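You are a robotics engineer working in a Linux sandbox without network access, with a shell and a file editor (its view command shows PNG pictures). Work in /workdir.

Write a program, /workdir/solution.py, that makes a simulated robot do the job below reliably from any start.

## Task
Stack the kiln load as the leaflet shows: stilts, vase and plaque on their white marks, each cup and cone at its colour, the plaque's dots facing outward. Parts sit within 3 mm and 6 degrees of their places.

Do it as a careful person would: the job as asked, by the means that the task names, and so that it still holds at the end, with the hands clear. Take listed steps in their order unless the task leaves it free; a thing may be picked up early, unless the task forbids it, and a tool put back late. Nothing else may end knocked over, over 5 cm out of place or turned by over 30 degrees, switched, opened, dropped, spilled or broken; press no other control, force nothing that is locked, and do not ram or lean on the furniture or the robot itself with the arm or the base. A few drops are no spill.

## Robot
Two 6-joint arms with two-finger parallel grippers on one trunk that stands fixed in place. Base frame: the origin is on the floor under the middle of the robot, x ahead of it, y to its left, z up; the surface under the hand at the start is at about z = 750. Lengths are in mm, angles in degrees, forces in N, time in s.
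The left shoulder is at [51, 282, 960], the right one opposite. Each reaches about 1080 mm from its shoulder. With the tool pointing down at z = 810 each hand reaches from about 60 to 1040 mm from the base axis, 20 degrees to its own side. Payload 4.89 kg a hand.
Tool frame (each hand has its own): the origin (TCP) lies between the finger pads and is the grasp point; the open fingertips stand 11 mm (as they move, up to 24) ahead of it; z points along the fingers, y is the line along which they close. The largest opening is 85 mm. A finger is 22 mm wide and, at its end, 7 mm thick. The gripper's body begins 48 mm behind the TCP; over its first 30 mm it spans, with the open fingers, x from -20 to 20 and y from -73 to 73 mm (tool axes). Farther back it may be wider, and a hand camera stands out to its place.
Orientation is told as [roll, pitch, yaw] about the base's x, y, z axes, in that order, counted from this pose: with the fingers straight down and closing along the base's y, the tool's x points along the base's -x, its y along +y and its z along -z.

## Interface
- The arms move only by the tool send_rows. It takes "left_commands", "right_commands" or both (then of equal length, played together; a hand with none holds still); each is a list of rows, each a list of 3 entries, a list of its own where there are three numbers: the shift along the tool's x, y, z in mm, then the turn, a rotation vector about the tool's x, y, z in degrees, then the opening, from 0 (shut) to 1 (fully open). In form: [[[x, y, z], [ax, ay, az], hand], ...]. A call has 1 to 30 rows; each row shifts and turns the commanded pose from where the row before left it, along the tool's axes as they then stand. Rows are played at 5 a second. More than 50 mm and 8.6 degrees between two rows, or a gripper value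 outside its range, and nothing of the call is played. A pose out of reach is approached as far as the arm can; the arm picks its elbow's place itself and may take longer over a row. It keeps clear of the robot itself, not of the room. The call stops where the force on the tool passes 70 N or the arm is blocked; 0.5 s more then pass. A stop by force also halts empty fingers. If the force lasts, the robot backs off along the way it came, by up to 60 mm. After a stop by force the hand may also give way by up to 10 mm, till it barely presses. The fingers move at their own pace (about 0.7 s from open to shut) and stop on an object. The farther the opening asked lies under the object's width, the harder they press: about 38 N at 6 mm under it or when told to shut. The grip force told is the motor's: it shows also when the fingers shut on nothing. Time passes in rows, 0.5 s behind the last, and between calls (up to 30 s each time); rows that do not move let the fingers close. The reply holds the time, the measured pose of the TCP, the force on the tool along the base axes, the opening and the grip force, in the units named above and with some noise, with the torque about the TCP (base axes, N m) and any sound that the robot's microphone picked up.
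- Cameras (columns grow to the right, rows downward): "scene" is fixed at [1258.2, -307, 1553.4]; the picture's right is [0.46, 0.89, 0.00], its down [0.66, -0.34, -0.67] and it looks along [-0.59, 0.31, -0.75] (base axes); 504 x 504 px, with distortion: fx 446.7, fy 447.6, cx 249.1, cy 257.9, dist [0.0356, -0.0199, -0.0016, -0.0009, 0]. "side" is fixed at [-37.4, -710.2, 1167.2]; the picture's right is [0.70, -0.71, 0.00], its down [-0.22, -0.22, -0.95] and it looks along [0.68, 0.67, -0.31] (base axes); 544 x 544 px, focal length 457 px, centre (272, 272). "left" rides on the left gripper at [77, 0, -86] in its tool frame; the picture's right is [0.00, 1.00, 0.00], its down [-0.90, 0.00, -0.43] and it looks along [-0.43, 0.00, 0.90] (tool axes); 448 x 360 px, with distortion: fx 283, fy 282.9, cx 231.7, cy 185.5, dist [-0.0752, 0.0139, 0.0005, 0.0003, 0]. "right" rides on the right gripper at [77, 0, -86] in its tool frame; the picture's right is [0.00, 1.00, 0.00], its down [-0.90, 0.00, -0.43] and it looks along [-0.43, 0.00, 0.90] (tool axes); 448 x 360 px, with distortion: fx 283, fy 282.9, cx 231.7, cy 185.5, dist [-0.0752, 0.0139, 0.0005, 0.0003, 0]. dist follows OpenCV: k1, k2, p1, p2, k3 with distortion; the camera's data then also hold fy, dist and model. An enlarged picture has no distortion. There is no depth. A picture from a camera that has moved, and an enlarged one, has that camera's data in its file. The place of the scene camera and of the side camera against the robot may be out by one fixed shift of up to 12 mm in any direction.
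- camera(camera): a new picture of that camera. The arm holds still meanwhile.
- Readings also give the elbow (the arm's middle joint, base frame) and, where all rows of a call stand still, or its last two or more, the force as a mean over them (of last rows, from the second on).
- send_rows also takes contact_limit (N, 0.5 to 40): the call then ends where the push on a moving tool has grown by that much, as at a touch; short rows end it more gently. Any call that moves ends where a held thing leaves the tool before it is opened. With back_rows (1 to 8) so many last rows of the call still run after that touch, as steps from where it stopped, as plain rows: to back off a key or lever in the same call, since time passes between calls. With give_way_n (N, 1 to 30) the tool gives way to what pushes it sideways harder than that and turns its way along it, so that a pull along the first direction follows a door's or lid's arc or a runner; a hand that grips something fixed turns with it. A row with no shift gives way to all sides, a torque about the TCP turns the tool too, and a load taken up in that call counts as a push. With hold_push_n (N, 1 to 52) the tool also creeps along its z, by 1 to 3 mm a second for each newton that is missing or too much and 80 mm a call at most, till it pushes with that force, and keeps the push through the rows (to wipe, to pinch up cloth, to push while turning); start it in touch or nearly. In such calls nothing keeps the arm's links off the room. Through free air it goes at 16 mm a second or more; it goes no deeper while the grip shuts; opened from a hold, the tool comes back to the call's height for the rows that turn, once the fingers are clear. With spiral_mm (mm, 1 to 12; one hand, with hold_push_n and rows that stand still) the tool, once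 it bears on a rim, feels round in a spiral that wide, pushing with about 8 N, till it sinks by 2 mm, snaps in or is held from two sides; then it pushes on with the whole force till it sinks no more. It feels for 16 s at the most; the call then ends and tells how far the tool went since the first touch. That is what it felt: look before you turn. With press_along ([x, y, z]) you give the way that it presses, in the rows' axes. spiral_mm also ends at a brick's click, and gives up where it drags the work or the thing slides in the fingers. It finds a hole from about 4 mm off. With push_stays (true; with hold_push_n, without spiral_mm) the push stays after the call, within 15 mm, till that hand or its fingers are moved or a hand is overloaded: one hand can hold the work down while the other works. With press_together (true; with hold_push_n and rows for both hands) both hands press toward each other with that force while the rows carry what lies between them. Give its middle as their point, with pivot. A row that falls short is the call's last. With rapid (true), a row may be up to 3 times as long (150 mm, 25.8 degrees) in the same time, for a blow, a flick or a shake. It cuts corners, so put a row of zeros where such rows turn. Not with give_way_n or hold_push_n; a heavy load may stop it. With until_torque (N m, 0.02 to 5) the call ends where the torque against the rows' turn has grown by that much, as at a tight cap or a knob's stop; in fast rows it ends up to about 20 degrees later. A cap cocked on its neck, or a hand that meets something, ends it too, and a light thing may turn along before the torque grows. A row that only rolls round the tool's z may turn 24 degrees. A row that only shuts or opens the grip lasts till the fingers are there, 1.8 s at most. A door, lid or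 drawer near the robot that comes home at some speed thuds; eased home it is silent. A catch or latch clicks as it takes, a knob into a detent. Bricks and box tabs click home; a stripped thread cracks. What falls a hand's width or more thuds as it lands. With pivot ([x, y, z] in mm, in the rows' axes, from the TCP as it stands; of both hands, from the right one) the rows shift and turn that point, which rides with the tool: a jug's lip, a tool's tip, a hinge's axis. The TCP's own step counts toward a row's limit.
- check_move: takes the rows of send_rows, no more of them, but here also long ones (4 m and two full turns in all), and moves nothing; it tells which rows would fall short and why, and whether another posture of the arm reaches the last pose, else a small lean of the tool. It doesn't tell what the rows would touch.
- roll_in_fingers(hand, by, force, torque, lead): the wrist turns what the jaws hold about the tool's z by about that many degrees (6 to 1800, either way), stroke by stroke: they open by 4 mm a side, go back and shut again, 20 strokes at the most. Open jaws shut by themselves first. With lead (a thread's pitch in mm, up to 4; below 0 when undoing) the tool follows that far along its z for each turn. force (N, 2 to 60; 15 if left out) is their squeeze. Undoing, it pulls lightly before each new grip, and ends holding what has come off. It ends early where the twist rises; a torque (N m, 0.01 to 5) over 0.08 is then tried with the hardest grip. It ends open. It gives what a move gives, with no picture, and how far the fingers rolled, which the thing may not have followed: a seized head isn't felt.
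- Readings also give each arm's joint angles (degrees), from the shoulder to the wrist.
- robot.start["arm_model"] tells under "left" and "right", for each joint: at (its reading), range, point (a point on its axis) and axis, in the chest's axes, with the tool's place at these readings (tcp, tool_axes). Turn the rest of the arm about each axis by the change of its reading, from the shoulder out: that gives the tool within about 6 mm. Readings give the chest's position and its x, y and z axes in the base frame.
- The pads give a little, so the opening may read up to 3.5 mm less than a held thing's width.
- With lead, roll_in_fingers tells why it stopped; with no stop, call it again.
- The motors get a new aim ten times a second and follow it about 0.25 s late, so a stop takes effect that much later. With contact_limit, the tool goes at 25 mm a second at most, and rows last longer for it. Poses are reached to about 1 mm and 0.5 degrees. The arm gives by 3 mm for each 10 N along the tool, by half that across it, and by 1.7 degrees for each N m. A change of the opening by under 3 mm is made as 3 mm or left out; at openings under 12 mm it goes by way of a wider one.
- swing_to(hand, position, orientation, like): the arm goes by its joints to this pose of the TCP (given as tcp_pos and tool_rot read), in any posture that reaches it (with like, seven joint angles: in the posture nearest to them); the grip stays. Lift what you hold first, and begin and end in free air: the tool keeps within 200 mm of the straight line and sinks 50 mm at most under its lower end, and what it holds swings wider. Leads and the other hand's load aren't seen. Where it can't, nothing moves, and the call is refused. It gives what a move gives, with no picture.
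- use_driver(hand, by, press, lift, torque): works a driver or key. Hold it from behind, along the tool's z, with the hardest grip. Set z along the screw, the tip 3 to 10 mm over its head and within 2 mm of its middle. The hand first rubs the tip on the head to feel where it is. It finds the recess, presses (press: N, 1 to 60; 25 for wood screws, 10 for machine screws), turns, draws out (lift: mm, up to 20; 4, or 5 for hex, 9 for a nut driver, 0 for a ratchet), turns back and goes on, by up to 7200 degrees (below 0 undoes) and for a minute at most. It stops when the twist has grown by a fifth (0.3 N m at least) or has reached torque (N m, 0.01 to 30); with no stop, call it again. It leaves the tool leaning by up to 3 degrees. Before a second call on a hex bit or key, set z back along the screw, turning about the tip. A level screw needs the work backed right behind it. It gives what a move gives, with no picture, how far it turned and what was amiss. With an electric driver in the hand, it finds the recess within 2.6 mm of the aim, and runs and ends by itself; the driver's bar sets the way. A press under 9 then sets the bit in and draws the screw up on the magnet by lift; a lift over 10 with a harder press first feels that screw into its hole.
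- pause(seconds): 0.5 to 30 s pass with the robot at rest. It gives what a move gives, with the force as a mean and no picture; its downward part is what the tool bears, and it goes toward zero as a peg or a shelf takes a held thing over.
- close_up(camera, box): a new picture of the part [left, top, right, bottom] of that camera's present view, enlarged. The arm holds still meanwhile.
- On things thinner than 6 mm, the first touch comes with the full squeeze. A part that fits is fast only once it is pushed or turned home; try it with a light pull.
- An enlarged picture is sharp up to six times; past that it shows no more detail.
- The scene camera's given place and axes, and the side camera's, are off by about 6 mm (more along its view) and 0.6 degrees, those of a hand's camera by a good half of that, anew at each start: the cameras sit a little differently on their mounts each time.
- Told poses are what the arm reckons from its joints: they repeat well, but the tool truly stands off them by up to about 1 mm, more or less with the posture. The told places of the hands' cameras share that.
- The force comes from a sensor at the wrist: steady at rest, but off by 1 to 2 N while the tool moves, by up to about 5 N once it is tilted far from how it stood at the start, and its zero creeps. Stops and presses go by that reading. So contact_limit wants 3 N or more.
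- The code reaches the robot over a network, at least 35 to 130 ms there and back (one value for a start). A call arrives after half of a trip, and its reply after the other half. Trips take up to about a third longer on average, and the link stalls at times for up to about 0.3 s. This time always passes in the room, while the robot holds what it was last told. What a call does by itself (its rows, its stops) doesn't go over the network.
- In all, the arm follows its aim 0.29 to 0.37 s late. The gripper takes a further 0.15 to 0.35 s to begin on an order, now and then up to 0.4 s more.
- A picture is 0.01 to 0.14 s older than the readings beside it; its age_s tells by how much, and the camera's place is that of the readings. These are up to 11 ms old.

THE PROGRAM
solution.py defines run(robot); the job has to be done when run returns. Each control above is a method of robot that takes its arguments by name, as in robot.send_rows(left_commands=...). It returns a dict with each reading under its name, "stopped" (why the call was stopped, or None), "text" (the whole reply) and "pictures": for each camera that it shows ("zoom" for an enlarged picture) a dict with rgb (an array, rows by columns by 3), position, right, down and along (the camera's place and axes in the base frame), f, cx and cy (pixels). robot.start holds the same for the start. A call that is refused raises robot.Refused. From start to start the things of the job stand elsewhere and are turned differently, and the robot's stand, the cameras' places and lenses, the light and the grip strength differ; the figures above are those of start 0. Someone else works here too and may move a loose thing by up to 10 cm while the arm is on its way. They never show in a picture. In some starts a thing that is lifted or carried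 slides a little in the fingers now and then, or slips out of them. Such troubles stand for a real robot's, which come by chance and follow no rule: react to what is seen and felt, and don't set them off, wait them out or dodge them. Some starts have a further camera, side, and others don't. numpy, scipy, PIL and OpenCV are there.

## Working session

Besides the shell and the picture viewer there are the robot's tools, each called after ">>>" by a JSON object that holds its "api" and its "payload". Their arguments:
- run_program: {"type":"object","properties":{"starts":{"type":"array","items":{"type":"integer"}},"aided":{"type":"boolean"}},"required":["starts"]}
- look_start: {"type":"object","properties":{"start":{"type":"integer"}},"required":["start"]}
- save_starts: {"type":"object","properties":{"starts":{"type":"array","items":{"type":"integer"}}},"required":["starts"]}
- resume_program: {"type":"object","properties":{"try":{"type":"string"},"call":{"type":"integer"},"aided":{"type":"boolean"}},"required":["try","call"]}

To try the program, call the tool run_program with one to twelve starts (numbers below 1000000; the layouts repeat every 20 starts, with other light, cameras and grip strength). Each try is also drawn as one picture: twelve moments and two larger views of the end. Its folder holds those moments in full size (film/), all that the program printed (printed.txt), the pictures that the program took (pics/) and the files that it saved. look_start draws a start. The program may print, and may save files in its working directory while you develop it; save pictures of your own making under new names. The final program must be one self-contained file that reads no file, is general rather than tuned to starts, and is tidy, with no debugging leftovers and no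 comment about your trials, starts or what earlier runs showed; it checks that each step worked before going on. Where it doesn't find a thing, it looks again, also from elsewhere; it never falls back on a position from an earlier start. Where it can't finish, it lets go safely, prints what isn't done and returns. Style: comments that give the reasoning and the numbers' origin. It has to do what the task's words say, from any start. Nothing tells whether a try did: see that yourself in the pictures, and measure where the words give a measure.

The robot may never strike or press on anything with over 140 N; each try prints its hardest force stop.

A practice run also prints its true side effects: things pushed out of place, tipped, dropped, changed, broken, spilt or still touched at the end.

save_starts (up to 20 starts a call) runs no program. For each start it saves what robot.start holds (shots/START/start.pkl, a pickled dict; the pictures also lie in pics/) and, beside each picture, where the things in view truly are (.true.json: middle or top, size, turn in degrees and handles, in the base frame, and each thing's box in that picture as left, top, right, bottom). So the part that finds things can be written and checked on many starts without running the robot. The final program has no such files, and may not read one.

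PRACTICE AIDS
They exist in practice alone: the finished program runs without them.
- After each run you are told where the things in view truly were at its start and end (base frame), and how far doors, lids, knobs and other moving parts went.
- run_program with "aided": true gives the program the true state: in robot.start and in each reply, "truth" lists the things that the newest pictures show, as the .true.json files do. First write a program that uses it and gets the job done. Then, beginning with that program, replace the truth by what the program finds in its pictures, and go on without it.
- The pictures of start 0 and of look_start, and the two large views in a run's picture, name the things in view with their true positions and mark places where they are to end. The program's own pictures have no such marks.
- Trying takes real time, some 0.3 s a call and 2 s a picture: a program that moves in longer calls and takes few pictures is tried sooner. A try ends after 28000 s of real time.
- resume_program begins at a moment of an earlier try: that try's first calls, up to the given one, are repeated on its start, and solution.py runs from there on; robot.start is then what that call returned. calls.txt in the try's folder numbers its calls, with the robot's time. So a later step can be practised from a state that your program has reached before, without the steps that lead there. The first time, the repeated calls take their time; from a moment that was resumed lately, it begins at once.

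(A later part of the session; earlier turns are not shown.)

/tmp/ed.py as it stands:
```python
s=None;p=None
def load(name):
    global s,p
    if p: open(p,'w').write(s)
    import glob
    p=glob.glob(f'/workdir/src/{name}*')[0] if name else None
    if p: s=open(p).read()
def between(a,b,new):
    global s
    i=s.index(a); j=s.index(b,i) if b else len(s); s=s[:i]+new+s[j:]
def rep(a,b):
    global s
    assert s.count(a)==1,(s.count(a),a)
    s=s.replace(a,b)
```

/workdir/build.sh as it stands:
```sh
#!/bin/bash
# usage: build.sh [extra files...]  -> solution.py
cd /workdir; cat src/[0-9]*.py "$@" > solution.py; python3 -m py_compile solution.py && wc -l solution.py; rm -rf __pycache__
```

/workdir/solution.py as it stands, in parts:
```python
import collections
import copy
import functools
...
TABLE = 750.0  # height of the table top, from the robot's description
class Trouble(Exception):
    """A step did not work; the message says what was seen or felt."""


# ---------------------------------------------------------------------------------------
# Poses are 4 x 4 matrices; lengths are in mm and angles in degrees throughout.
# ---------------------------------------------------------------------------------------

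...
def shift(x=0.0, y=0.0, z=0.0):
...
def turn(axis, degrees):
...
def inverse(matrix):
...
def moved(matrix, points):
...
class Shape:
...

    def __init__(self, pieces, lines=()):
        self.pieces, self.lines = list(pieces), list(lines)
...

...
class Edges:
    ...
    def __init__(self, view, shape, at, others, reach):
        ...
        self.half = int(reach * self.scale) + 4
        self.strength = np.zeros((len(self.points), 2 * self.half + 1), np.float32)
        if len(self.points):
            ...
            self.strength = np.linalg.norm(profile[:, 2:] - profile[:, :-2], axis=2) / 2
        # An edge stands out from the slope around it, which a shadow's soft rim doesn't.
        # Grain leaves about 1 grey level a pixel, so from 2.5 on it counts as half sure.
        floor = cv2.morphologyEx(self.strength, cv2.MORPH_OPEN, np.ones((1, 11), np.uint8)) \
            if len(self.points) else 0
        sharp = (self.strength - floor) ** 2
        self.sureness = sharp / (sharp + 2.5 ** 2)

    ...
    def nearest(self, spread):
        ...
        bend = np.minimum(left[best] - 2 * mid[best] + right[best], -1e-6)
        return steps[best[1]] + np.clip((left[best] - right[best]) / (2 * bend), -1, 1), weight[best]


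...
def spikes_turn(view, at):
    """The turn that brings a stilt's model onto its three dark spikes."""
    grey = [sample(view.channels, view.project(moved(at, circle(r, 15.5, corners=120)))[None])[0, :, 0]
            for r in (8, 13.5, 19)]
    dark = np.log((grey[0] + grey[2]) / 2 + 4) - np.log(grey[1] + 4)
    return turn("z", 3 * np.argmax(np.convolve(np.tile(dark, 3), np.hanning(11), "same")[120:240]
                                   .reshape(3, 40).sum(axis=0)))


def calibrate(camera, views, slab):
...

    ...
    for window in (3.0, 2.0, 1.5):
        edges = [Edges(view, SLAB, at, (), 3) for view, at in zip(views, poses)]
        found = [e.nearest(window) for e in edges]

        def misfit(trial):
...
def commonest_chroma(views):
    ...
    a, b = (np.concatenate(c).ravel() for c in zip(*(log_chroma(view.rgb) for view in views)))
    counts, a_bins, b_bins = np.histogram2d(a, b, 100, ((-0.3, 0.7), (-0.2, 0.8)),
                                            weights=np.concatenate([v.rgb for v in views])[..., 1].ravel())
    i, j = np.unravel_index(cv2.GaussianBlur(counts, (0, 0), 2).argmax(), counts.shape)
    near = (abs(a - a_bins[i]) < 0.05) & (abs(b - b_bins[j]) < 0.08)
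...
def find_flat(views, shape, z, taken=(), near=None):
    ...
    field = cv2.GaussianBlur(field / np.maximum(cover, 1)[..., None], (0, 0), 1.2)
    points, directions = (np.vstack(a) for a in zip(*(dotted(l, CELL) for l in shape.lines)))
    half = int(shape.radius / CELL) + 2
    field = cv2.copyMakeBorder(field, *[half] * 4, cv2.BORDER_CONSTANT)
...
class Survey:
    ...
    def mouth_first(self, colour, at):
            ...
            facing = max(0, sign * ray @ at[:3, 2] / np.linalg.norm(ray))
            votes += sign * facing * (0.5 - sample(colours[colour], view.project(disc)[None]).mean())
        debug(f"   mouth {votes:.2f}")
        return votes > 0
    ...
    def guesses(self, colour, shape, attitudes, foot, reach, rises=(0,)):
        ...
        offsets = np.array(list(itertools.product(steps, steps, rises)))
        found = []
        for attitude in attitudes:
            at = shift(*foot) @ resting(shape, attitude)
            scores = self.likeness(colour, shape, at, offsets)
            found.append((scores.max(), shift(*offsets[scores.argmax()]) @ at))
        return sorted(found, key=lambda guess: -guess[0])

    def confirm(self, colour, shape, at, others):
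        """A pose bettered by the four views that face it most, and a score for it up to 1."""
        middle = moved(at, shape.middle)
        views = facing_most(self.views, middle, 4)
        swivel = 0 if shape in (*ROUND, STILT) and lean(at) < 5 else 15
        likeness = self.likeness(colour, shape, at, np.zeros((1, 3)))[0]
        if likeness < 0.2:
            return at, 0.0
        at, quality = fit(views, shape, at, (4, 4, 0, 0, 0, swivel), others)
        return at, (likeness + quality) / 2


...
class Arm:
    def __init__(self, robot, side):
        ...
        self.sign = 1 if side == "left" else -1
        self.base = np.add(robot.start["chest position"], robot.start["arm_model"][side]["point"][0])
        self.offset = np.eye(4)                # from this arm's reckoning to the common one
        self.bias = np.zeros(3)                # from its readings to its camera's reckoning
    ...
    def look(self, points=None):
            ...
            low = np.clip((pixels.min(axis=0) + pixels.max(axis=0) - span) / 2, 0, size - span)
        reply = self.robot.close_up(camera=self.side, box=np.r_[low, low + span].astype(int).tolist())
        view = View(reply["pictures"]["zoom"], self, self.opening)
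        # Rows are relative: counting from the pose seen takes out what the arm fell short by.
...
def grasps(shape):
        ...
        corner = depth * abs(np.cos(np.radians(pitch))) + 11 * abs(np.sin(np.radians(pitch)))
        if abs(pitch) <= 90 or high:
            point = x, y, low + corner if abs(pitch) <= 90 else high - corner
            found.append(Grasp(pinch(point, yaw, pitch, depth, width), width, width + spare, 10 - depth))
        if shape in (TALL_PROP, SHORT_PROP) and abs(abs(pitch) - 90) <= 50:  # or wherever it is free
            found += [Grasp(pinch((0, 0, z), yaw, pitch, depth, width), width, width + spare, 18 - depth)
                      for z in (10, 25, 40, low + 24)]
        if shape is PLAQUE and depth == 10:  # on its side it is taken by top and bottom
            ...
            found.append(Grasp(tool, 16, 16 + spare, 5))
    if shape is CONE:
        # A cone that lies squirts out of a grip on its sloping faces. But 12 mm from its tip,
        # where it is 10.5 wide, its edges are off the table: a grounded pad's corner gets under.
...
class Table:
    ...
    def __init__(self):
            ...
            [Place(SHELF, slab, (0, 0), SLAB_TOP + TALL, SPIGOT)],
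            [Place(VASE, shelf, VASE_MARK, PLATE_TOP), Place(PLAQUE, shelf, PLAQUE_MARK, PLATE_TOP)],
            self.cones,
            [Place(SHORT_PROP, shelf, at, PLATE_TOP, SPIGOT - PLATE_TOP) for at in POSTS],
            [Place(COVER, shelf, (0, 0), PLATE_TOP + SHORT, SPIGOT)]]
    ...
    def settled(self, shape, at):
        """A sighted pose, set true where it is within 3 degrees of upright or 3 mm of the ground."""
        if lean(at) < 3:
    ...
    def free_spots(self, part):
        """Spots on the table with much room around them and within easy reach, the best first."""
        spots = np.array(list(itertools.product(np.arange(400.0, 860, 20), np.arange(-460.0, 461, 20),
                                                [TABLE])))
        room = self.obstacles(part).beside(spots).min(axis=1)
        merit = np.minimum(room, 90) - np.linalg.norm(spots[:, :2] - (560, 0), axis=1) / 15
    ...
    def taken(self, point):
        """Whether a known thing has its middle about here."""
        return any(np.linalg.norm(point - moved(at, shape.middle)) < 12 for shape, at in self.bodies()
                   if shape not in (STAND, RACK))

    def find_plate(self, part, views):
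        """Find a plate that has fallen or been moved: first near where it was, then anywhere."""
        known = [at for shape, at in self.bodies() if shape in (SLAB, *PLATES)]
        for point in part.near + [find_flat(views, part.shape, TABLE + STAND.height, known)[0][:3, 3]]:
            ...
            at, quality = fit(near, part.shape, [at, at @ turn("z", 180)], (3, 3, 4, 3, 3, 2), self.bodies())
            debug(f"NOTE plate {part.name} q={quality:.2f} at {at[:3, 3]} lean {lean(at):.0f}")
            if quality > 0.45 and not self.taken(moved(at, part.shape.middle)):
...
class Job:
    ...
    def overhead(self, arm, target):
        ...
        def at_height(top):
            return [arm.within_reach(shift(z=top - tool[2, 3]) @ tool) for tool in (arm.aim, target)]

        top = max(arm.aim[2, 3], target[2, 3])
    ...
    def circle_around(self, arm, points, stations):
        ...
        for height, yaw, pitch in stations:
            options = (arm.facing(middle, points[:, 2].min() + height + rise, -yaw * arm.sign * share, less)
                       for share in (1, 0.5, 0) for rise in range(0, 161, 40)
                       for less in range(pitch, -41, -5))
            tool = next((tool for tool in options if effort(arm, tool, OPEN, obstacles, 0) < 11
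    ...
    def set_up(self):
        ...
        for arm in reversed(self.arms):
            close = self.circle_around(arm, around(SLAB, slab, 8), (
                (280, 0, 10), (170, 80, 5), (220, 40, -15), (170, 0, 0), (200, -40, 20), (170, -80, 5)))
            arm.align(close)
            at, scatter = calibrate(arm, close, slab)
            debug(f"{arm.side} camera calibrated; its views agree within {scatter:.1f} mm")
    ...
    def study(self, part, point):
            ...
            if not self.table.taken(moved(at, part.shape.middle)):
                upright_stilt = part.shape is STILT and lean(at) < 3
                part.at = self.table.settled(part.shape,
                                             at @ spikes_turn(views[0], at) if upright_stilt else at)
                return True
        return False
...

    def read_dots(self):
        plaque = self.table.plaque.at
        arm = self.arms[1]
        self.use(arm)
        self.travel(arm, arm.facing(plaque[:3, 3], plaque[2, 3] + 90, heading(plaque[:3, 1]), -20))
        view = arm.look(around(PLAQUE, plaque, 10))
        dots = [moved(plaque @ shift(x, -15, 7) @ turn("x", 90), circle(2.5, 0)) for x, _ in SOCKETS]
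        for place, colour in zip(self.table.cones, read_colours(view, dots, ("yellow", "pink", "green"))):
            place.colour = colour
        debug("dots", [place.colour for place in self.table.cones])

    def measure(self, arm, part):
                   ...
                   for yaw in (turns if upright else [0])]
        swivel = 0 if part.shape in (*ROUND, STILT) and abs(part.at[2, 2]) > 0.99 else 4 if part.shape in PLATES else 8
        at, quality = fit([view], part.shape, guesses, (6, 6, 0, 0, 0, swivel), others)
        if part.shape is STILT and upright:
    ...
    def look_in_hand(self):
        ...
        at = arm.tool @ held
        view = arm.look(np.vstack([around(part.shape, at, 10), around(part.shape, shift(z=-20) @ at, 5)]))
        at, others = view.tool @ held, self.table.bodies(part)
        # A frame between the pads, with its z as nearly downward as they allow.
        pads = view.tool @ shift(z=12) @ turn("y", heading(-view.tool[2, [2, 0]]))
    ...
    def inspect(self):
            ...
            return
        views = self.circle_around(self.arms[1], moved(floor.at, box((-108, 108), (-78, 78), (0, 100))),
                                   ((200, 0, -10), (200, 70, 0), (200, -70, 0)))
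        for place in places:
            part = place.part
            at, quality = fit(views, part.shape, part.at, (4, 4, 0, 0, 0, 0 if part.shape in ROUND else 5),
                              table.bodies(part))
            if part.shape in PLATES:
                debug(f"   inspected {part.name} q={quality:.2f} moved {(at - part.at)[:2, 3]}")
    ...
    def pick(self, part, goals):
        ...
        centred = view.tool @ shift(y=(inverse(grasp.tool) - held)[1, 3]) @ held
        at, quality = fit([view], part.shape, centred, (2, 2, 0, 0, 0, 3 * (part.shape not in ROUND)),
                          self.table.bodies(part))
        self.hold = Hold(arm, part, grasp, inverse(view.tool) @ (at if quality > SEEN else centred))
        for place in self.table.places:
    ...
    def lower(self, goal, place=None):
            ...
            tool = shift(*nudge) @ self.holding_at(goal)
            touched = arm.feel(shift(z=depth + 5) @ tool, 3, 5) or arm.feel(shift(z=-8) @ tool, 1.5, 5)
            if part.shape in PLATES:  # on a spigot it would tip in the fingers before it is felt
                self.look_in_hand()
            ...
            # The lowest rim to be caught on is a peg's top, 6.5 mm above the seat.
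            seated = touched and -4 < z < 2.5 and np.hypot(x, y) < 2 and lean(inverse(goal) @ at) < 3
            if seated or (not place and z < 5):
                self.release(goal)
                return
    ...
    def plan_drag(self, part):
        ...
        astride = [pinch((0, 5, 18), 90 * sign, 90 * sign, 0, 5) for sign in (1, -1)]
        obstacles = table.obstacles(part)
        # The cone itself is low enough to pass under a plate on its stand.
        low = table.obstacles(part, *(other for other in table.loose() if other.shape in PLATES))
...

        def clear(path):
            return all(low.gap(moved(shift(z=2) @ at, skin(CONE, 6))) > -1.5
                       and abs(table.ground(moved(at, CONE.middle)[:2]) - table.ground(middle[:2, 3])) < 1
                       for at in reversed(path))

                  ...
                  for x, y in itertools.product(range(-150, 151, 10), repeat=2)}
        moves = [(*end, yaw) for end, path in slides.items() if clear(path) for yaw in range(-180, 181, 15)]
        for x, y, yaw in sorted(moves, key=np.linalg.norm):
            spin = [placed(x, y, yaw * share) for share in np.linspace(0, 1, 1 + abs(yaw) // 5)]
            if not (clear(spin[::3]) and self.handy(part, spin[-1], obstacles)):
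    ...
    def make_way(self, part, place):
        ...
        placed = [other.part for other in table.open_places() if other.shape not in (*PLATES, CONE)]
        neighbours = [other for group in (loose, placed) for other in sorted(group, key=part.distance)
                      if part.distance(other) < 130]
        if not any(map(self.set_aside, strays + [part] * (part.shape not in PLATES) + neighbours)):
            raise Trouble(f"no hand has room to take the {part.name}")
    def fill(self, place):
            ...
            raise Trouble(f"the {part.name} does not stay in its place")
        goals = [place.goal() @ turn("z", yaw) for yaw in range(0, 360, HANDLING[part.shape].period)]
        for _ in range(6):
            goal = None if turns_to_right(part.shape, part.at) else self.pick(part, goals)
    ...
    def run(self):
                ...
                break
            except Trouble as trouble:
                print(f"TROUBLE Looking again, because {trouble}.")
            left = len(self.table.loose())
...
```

```bash
cd /workdir && cat > /tmp/e1.py <<'EOF'
exec(open('/tmp/ed.py').read())
load('10')
rep('''import collections
import copy''','''"""Stack a kiln load as its leaflet shows.

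The leaflet's order is: stilts, cups, tall props, shelf, vase and plaque, cones, short props,
cover. The hands' cameras first survey the table and are calibrated on the slab. Each part is
then measured just before it is taken, again in the fingers, set down by sight and by touch,
and measured where it rests. After each step of the leaflet the load is inspected. Whatever
has moved or fallen is searched for, set upright if need be, and placed again.
"""

import collections
import copy''')
load('30')
rep('''        return steps[best[1]] + np.clip((left[best] - right[best]) / (2 * bend), -1, 1), weight[best]
''','''        fraction = np.clip((left[best] - right[best]) / (2 * bend), -1, 1)
        return steps[best[1]] + fraction, weight[best]
''')
rep('''    grey = [sample(view.channels, view.project(moved(at, circle(r, 15.5, corners=120)))[None])[0, :, 0]
            for r in (8, 13.5, 19)]
    dark = np.log((grey[0] + grey[2]) / 2 + 4) - np.log(grey[1] + 4)
    return turn("z", 3 * np.argmax(np.convolve(np.tile(dark, 3), np.hanning(11), "same")[120:240]
                                   .reshape(3, 40).sum(axis=0)))
''','''    # Three circles in steps of 3 degrees: inside the spikes, through them, and outside.
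    circles = [view.project(moved(at, circle(r, 15.5, corners=120))) for r in (8, 13.5, 19)]
    inside, through, outside = sample(view.channels, circles)[..., 0]
    dark = np.log((inside + outside) / 2 + 4) - np.log(through + 4)
    dark = np.convolve(np.tile(dark, 3), np.hanning(11), "same")[120:240]
    return turn("z", 3 * np.argmax(dark.reshape(3, 40).sum(axis=0)))
''')
rep('''        floor = cv2.morphologyEx(self.strength, cv2.MORPH_OPEN, np.ones((1, 11), np.uint8)) \\
            if len(self.points) else 0
        sharp = (self.strength - floor) ** 2
        self.sureness = sharp / (sharp + 2.5 ** 2)
''','''        floor = cv2.morphologyEx(self.strength, cv2.MORPH_OPEN, np.ones((1, 11), np.uint8))
        sharp = (self.strength - floor) ** 2
        self.sureness = sharp / (sharp + 2.5 ** 2)
''')
between('''        self.strength = np.zeros((len(self.points), 2 * self.half + 1), np.float32)''','''        # An edge stands out''','''        if not seen.any():
            return
        across = np.arange(-self.half - 1, self.half + 2)[:, None] * self.normals[:, None]
        # Averaging along the edge takes out the camera's grain.
        profile = np.mean([sample(view.channels, (self.pixels + k * along)[:, None] + across)
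                           for k in (-3, -1.5, 0, 1.5, 3)], axis=0)
        self.strength = np.linalg.norm(profile[:, 2:] - profile[:, :-2], axis=2) / 2
''')
rep('''        edges = [Edges(view, SLAB, at, (), 3) for view, at in zip(views, poses)]
''','''        edges = [Edges(view, SLAB, at, (), 3) for view, at in zip(views, poses)]
        edges = [e for e in edges if len(e.points)]
''')
load('40')
rep('''    counts, a_bins, b_bins = np.histogram2d(a, b, 100, ((-0.3, 0.7), (-0.2, 0.8)),
                                            weights=np.concatenate([v.rgb for v in views])[..., 1].ravel())
''','''    light = np.concatenate([view.rgb[..., 1] for view in views]).ravel()
    counts, a_bins, b_bins = np.histogram2d(a, b, 100, ((-0.3, 0.7), (-0.2, 0.8)), weights=light)
''')
rep('''            votes += sign * facing * (0.5 - sample(colours[colour], view.project(disc)[None]).mean())
''','''            coloured = sample(colours[colour], view.project(disc)[None]).mean()
            votes += sign * facing * (0.5 - coloured)
''')
rep('''    points, directions = (np.vstack(a) for a in zip(*(dotted(l, CELL) for l in shape.lines)))
''','''    points, directions = (np.vstack(a) for a in zip(*(dotted(line, CELL) for line in shape.lines)))
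''')
load('50')
rep('''        self.base = np.add(robot.start["chest position"], robot.start["arm_model"][side]["point"][0])
''','''        shoulder = robot.start["arm_model"][side]["point"][0]
        self.base = np.add(robot.start["chest position"], shoulder)
''')
rep('''        reply = self.robot.close_up(camera=self.side, box=np.r_[low, low + span].astype(int).tolist())
''','''        corners = np.r_[low, low + span].astype(int).tolist()
        reply = self.robot.close_up(camera=self.side, box=corners)
''')
load('60')
between('''    found = []
    for yaw, pitch, depth in''','''    if shape is CONE:
        # A cone that lies''','''    found = []
    for yaw, pitch, depth in itertools.product(headings, range(-170, 181, 10), (10, 5)):
        def add(point, penalty):
            found.append(Grasp(pinch(point, yaw, pitch, depth, width), width, width + spare, penalty))

        # Halfway between a cone's face and its edge is 2.3 mm from its axis.
        x, y, _ = moved(turn("z", yaw + 180 * (yaw % 120 > 0)), (0, 2.3 * (shape is CONE), 0))
        # The pads' foremost corner comes just to `low`, or to `high`.
        corner = depth * abs(np.cos(np.radians(pitch))) + 11 * abs(np.sin(np.radians(pitch)))
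        if abs(pitch) <= 90 or high:
            add((x, y, low + corner if abs(pitch) <= 90 else high - corner), 10 - depth)
        if shape in (TALL_PROP, SHORT_PROP) and abs(abs(pitch) - 90) <= 50:
            for z in (10, 25, 40, low + 24):  # a prop that lies is taken wherever it is free
                add((0, 0, z), 18 - depth)
        if shape is PLAQUE and depth == 10:  # on its side it is taken by top and bottom
            sideways = shift(z=8) @ turn("z", yaw) @ turn("x", 90)
            found.append(Grasp(sideways @ pinch((0, 0, 3), 0, pitch, depth, 16), 16, 16 + spare, 5))
''')
rep('''        def add(point, penalty):
            found.append(Grasp(pinch(point, yaw, pitch, depth, width), width, width + spare, penalty))

''','')
rep('''        if abs(pitch) <= 90 or high:
            add((x, y, low + corner if abs(pitch) <= 90 else high - corner), 10 - depth)
        if shape in (TALL_PROP, SHORT_PROP) and abs(abs(pitch) - 90) <= 50:
            for z in (10, 25, 40, low + 24):  # a prop that lies is taken wherever it is free
                add((0, 0, z), 18 - depth)
''','''        heights = [low + corner] if abs(pitch) <= 90 else [high - corner] if high else []
        if shape in (TALL_PROP, SHORT_PROP) and abs(abs(pitch) - 90) <= 50:
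            heights += [10, 25, 40, low + 24]  # a prop that lies is taken wherever it is free
        found += [Grasp(pinch((x, y, z), yaw, pitch, depth, width), width, width + spare,
                        10 - depth + 8 * (rank > 0)) for rank, z in enumerate(heights)]
''')
load('70')
rep('''            [Place(VASE, shelf, VASE_MARK, PLATE_TOP), Place(PLAQUE, shelf, PLAQUE_MARK, PLATE_TOP)],
''','''            [Place(VASE, shelf, VASE_MARK, PLATE_TOP),
             Place(PLAQUE, shelf, PLAQUE_MARK, PLATE_TOP)],
''')
rep('''"""A sighted pose, set true where it is within 3 degrees of upright or 3 mm of the ground."""''',
    '''"""A sighted pose, set true if within 3 degrees of upright or 3 mm of the ground."""''')
rep('''        spots = np.array(list(itertools.product(np.arange(400.0, 860, 20), np.arange(-460.0, 461, 20),
                                                [TABLE])))
''','''        spots = box(range(400, 860, 20), range(-460, 461, 20), [TABLE])
''')
rep('''        return any(np.linalg.norm(point - moved(at, shape.middle)) < 12 for shape, at in self.bodies()
                   if shape not in (STAND, RACK))
''','''        return any(np.linalg.norm(point - moved(at, shape.middle)) < 12
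                   for shape, at in self.bodies() if shape not in (STAND, RACK))
''')
between('''        known = [at for shape, at in self.bodies() if shape in (SLAB, *PLATES)]''','''            debug(f"NOTE plate''','''        others = self.bodies()
        known = [at for shape, at in others if shape in (SLAB, *PLATES)]
        anywhere, _ = find_flat(views, part.shape, TABLE + STAND.height, known)
        for point in part.near + [anywhere[:3, 3]]:
            near = facing_most(views, point, 4)
            found = sorted(fallen_plate(near[0], part.shape, point), key=lambda guess: -guess[0])
            guesses = [at for _, at in found if not self.taken(moved(at, part.shape.middle))][:12]
            at, _ = fit(near, part.shape, guesses, (8, 8, 14, 9, 9, 4), others)
            ends = [at, at @ turn("z", 180)]
            at, quality = fit(near, part.shape, ends, (3, 3, 4, 3, 3, 2), others)
''')
rep('''            return [arm.within_reach(shift(z=top - tool[2, 3]) @ tool) for tool in (arm.aim, target)]
''','''            return [arm.within_reach(shift(z=top - end[2, 3]) @ end) for end in (arm.aim, target)]
''')
rep('''            options = (arm.facing(middle, points[:, 2].min() + height + rise, -yaw * arm.sign * share, less)
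                       for share in (1, 0.5, 0) for rise in range(0, 161, 40)
''','''            # Where there is no room, the hand leans less, then rises, then turns less.
            lowest = points[:, 2].min() + height
            options = (arm.facing(middle, lowest + rise, -yaw * arm.sign * share, less)
                       for share in (1, 0.5, 0) for rise in range(0, 161, 40)
''')
rep('''            close = self.circle_around(arm, around(SLAB, slab, 8), (
                (280, 0, 10), (170, 80, 5), (220, 40, -15), (170, 0, 0), (200, -40, 20), (170, -80, 5)))
''','''            close = self.circle_around(arm, around(SLAB, slab, 8),
                                       ((280, 0, 10), (170, 80, 5), (220, 40, -15),
                                        (170, 0, 0), (200, -40, 20), (170, -80, 5)))
''')
rep('''                upright_stilt = part.shape is STILT and lean(at) < 3
                part.at = self.table.settled(part.shape,
                                             at @ spikes_turn(views[0], at) if upright_stilt else at)
''','''                if part.shape is STILT and lean(at) < 3:
                    at = at @ spikes_turn(views[0], at)
                part.at = self.table.settled(part.shape, at)
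''')
between('''    def read_dots(self):''','''        debug("dots"''','''    def read_dots(self):
        """Read the colour of the dot on the plaque's front under each socket."""
        plaque, arm = self.table.plaque.at, self.arms[1]
        self.use(arm)
        self.travel(arm, arm.facing(plaque[:3, 3], plaque[2, 3] + 90, heading(plaque[:3, 1]), -20))
        view = arm.look(around(PLAQUE, plaque, 10))
        dots = [moved(plaque @ shift(x, -15, 7) @ ON_SIDE, circle(2.5, 0)) for x, _ in SOCKETS]
        colours = read_colours(view, dots, ("yellow", "pink", "green"))
        for place, colour in zip(self.table.cones, colours):
            place.colour = colour
''')
rep('''        swivel = 0 if part.shape in (*ROUND, STILT) and abs(part.at[2, 2]) > 0.99 else 4 if part.shape in PLATES else 8
''','''        on_end = part.shape in (*ROUND, STILT) and abs(part.at[2, 2]) > 0.99
        swivel = 0 if on_end else 4 if part.shape in PLATES else 8
''')
rep('''        view = arm.look(np.vstack([around(part.shape, at, 10), around(part.shape, shift(z=-20) @ at, 5)]))
''','''        view = arm.look(np.vstack([around(part.shape, at, 10),
                                   around(part.shape, shift(z=-20) @ at, 5)]))
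''')
rep('''        views = self.circle_around(self.arms[1], moved(floor.at, box((-108, 108), (-78, 78), (0, 100))),
                                   ((200, 0, -10), (200, 70, 0), (200, -70, 0)))
        for place in places:
            part = place.part
            at, quality = fit(views, part.shape, part.at, (4, 4, 0, 0, 0, 0 if part.shape in ROUND else 5),
                              table.bodies(part))
''','''        tier = moved(floor.at, box((-108, 108), (-78, 78), (0, 100)))
        views = self.circle_around(self.arms[1], tier, ((200, 0, -10), (200, 70, 0), (200, -70, 0)))
        for place in places:
            part = place.part
            play = 4, 4, 0, 0, 0, 0 if part.shape in ROUND else 5
            at, quality = fit(views, part.shape, part.at, play, table.bodies(part))
''')
rep('''        at, quality = fit([view], part.shape, centred, (2, 2, 0, 0, 0, 3 * (part.shape not in ROUND)),
                          self.table.bodies(part))
''','''        play = 2, 2, 0, 0, 0, 0 if part.shape in ROUND else 3
        at, quality = fit([view], part.shape, centred, play, self.table.bodies(part))
''')
rep('''            touched = arm.feel(shift(z=depth + 5) @ tool, 3, 5) or arm.feel(shift(z=-8) @ tool, 1.5, 5)
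''','''            touched = (arm.feel(shift(z=depth + 5) @ tool, 3, 5)
                       or arm.feel(shift(z=-8) @ tool, 1.5, 5))
''')
rep('''            seated = touched and -4 < z < 2.5 and np.hypot(x, y) < 2 and lean(inverse(goal) @ at) < 3
            if seated or (not place and z < 5):
''','''            seated = -4 < z < 2.5 and np.hypot(x, y) < 2 and lean(inverse(goal) @ at) < 3
            if (touched and seated) or (not place and z < 5):
''')
rep('''        def clear(path):
            return all(low.gap(moved(shift(z=2) @ at, skin(CONE, 6))) > -1.5
                       and abs(table.ground(moved(at, CONE.middle)[:2]) - table.ground(middle[:2, 3])) < 1
''','''        def clear(path):
            return all(low.gap(moved(shift(z=2) @ at, skin(CONE, 6))) > -1.5
                       and abs(table.ground(moved(at, CONE.middle)[:2]) - ground) < 1
''')
rep('''        obstacles = table.obstacles(part)
        # The cone itself''','''        obstacles, ground = table.obstacles(part), table.ground(middle[:2, 3])
        # The cone itself''')
rep('''        moves = [(*end, yaw) for end, path in slides.items() if clear(path) for yaw in range(-180, 181, 15)]
''','''        moves = [(*end, yaw) for end, path in slides.items() if clear(path)
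                 for yaw in range(-180, 181, 15)]
''')
rep('''        neighbours = [other for group in (loose, placed) for other in sorted(group, key=part.distance)
                      if part.distance(other) < 130]
''','''        neighbours = [other for group in (loose, placed)
                      for other in sorted(group, key=part.distance) if part.distance(other) < 130]
''')
rep('''        goals = [place.goal() @ turn("z", yaw) for yaw in range(0, 360, HANDLING[part.shape].period)]
''','''        period = HANDLING[part.shape].period
        goals = [place.goal() @ turn("z", yaw) for yaw in range(0, 360, period)]
''')
load(None)
EOF
python3 /tmp/e1.py && cat > final.sh <<'EOF'
#!/bin/bash
# builds the final solution.py: src without the debug statements
cd /workdir; cat src/[0-9]*.py > /tmp/all.py
python3 - <<'PY'
import ast
src=open('/tmp/all.py').read(); lines=src.split('\n'); drop=set()
for n in ast.walk(ast.parse(src)):
    if isinstance(n,ast.Expr) and isinstance(n.value,ast.Call) and getattr(n.value.func,'id','')=='debug':
        drop|=set(range(n.lineno-1,n.end_lineno))
out='\n'.join(l for i,l in enumerate(lines) if i not in drop).replace('TROUBLE ','')
ast.parse(out); open('solution.py','w').write(out)
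print(len(out.split('\n')),'lines; long:',[i+1 for i,l in enumerate(out.split('\n')) if len(l)>100])
# unused names
t=ast.parse(out)
for f in ast.walk(t):
    if isinstance(f,ast.FunctionDef):
        st={n.id for n in ast.walk(f) if isinstance(n,ast.Name) and isinstance(n.ctx,ast.Store)}|{a.arg for a in f.args.args}
        ld={n.id for n in ast.walk(f) if isinstance(n,ast.Name) and isinstance(n.ctx,ast.Load)}
        if st-ld-{'_','self'}: print('unused in',f.name,st-ld-{'_','self'})
used={n.id for n in ast.walk(t) if isinstance(n,ast.Name) and isinstance(n.ctx,ast.Load)}|{n.attr for n in ast.walk(t) if isinstance(n,ast.Attribute) and isinstance(n.ctx,ast.Load)}
defs={f.name for f in ast.walk(t) if isinstance(f,(ast.FunctionDef,ast.ClassDef))}|{n.attr for n in ast.walk(t) if isinstance(n,ast.Attribute) and isinstance(n.ctx,ast.Store)}|{n.id for s in t.body if isinstance(s,ast.Assign) for n in ast.walk(s) if isinstance(n,ast.Name) and isinstance(n.ctx,ast.Store)}
print('never used:',defs-used-{'__init__'})
PY
EOF
chmod +x final.sh; ./final.sh; grep -n -B2 "^# -----" solution.py | head -60
```

```text
17-
18-
19:# ---------------------------------------------------------------------------------------
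20-# Poses are 4 x 4 matrices; lengths are in mm and angles in degrees throughout.
21:# ---------------------------------------------------------------------------------------
--
134-
135-
136:# ---------------------------------------------------------------------------------------
137-# The kit. Sizes were measured in enlarged pictures. A part's origin is the middle of its
138-# foot; seen from the kiln's front, x points to the right and y to the back.
139:# ---------------------------------------------------------------------------------------
--
242-
243-
244:# ---------------------------------------------------------------------------------------
245-# Pictures, and measuring a body in them by its edges
246:# ---------------------------------------------------------------------------------------
--
473-
474-
475:# ---------------------------------------------------------------------------------------
476-# Finding things anywhere on the table
477:# ---------------------------------------------------------------------------------------
--
713-            yield turn("z", yaw) @ tilt @ rest
714-
715:# ---------------------------------------------------------------------------------------
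716-# An arm with its hand and camera
717:# ---------------------------------------------------------------------------------------
--
896-        return view
897-
898:# ---------------------------------------------------------------------------------------
899-# Where the hand has room, and how a part can be held
900:# ---------------------------------------------------------------------------------------
--
1044-            and suits(grasp, turns, 61) and suits(grasp, max(turns - 1, 0), 46)]
1045-
1046:# ---------------------------------------------------------------------------------------
1047-# What is where
1048:# ---------------------------------------------------------------------------------------
--
1308-
1309-
1310:# ---------------------------------------------------------------------------------------
1311-# The job
1312:# ---------------------------------------------------------------------------------------Traceback (most recent call last):
  File "<stdin>", line 7, in <module>
    return compile(source, filename, mode, flags,
                   _feature_version=feature_version, optimize=optimize)
  File "<unknown>", line 1581
    return best
    ^^^^^^
IndentationError: expected an indented block after 'if' statement on line 1580
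```

```bash
cd /workdir && cat > /tmp/e2.py <<'EOF'
exec(open('/tmp/ed.py').read())
load('70')
between('''        if best:
            debug(f"   plan''','''        return best

    def pick''','''        debug(best and f"   plan {best[0].side} cost {least:.1f} lean {180 - lean(part.at @ best[1].tool):.0f}"
                       f" to {180 - lean(best[2] @ best[1].tool):.0f} open {best[1].opening}")
''')
s='\n'+s
load('60'); s='\n'+s
load('50'); s='\n'+s
load(None)
EOF
python3 /tmp/e2.py; ./final.sh; cat src_v4/[0-9]*.py > /tmp/old.py; cd tmp; python3 - <<'EOF'
import numpy as np
def L(p):
    g={'debug':print}; exec(open(p).read(),g); return g
a=L('/tmp/old.py'); b=L('/workdir/solution.py')
for n in 'STILT CUP VASE TALL_PROP SHORT_PROP PLAQUE CONE SHELF'.split():
    x=a['grasps'](a[n]); y=b['grasps'](b[n])
    print(n,len(x),len(y),all(np.allclose(p.tool,q.tool) and p[1:]==q[1:] for p,q in zip(x,y)))
EOF
```

```text
1905 lines; long: []
never used: set()
STILT 3456 3456 True
CUP 3456 3456 True
VASE 3456 3456 True
TALL_PROP 11904 11904 True
SHORT_PROP 11904 11904 True
PLAQUE 432 432 True
CONE 468 468 True
SHELF 8 8 True
```

```bash
cd /workdir && cat > /tmp/e3.py <<'EOF'
exec(open('/tmp/ed.py').read())
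load('10')
rep('''    """A step did not work; the message says what was seen or felt."""
''','''    """A step did not work; the message says what was seen or felt."""


# A picture that shows nothing of use may also leave the arithmetic without an answer.
SETBACKS = Trouble, ValueError, IndexError, cv2.error
''')
load('70')
rep('''            except Trouble as trouble:
                print(f"TROUBLE Looking again, because {trouble}.")''','''            except SETBACKS as trouble:
                debug(__import__("traceback").format_exc() if not isinstance(trouble, Trouble) else "")
                print(f"TROUBLE Looking again, because {trouble}.")''')
rep('''            except Trouble as trouble:
                print(f"While clearing''','''            except SETBACKS as trouble:
                print(f"While clearing''')
load(None)
EOF
python3 /tmp/e3.py; ./final.sh; tail -30 solution.py; grep -n "debug\|NOTE\|truth" solution.py
```

```text
1909 lines; long: []
never used: set()
            place.part = plate
            return False
        if self.pick(plate, [plate.home]) is None:
            raise Trouble(f"no hand has room to take the {plate.name}")
        self.lower(plate.home)
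        return True

    def run(self):
        """Stack the load; give up after eight fresh looks that have brought it no further."""
        fewest, looks = len(self.table.parts), 0
        while looks < 8:
            try:
                self.recover() if self.ready else self.set_up()
                self.stack()
                break
            except SETBACKS as trouble:
                print(f"Looking again, because {trouble}.")
            left = len(self.table.loose())
            fewest, looks = min(left, fewest), 1 if left < fewest else looks + 1
        for finish in (self.let_go, *(functools.partial(self.park, arm) for arm in self.arms)):
            try:
                finish()
            except SETBACKS as trouble:
                print(f"While clearing away, {trouble}.")
        left = [part.name for part in self.table.loose()]
        print(f"Not in place: {', '.join(left)}." if left else "The load is stacked.")


def run(robot):
    Job(robot).run()
```

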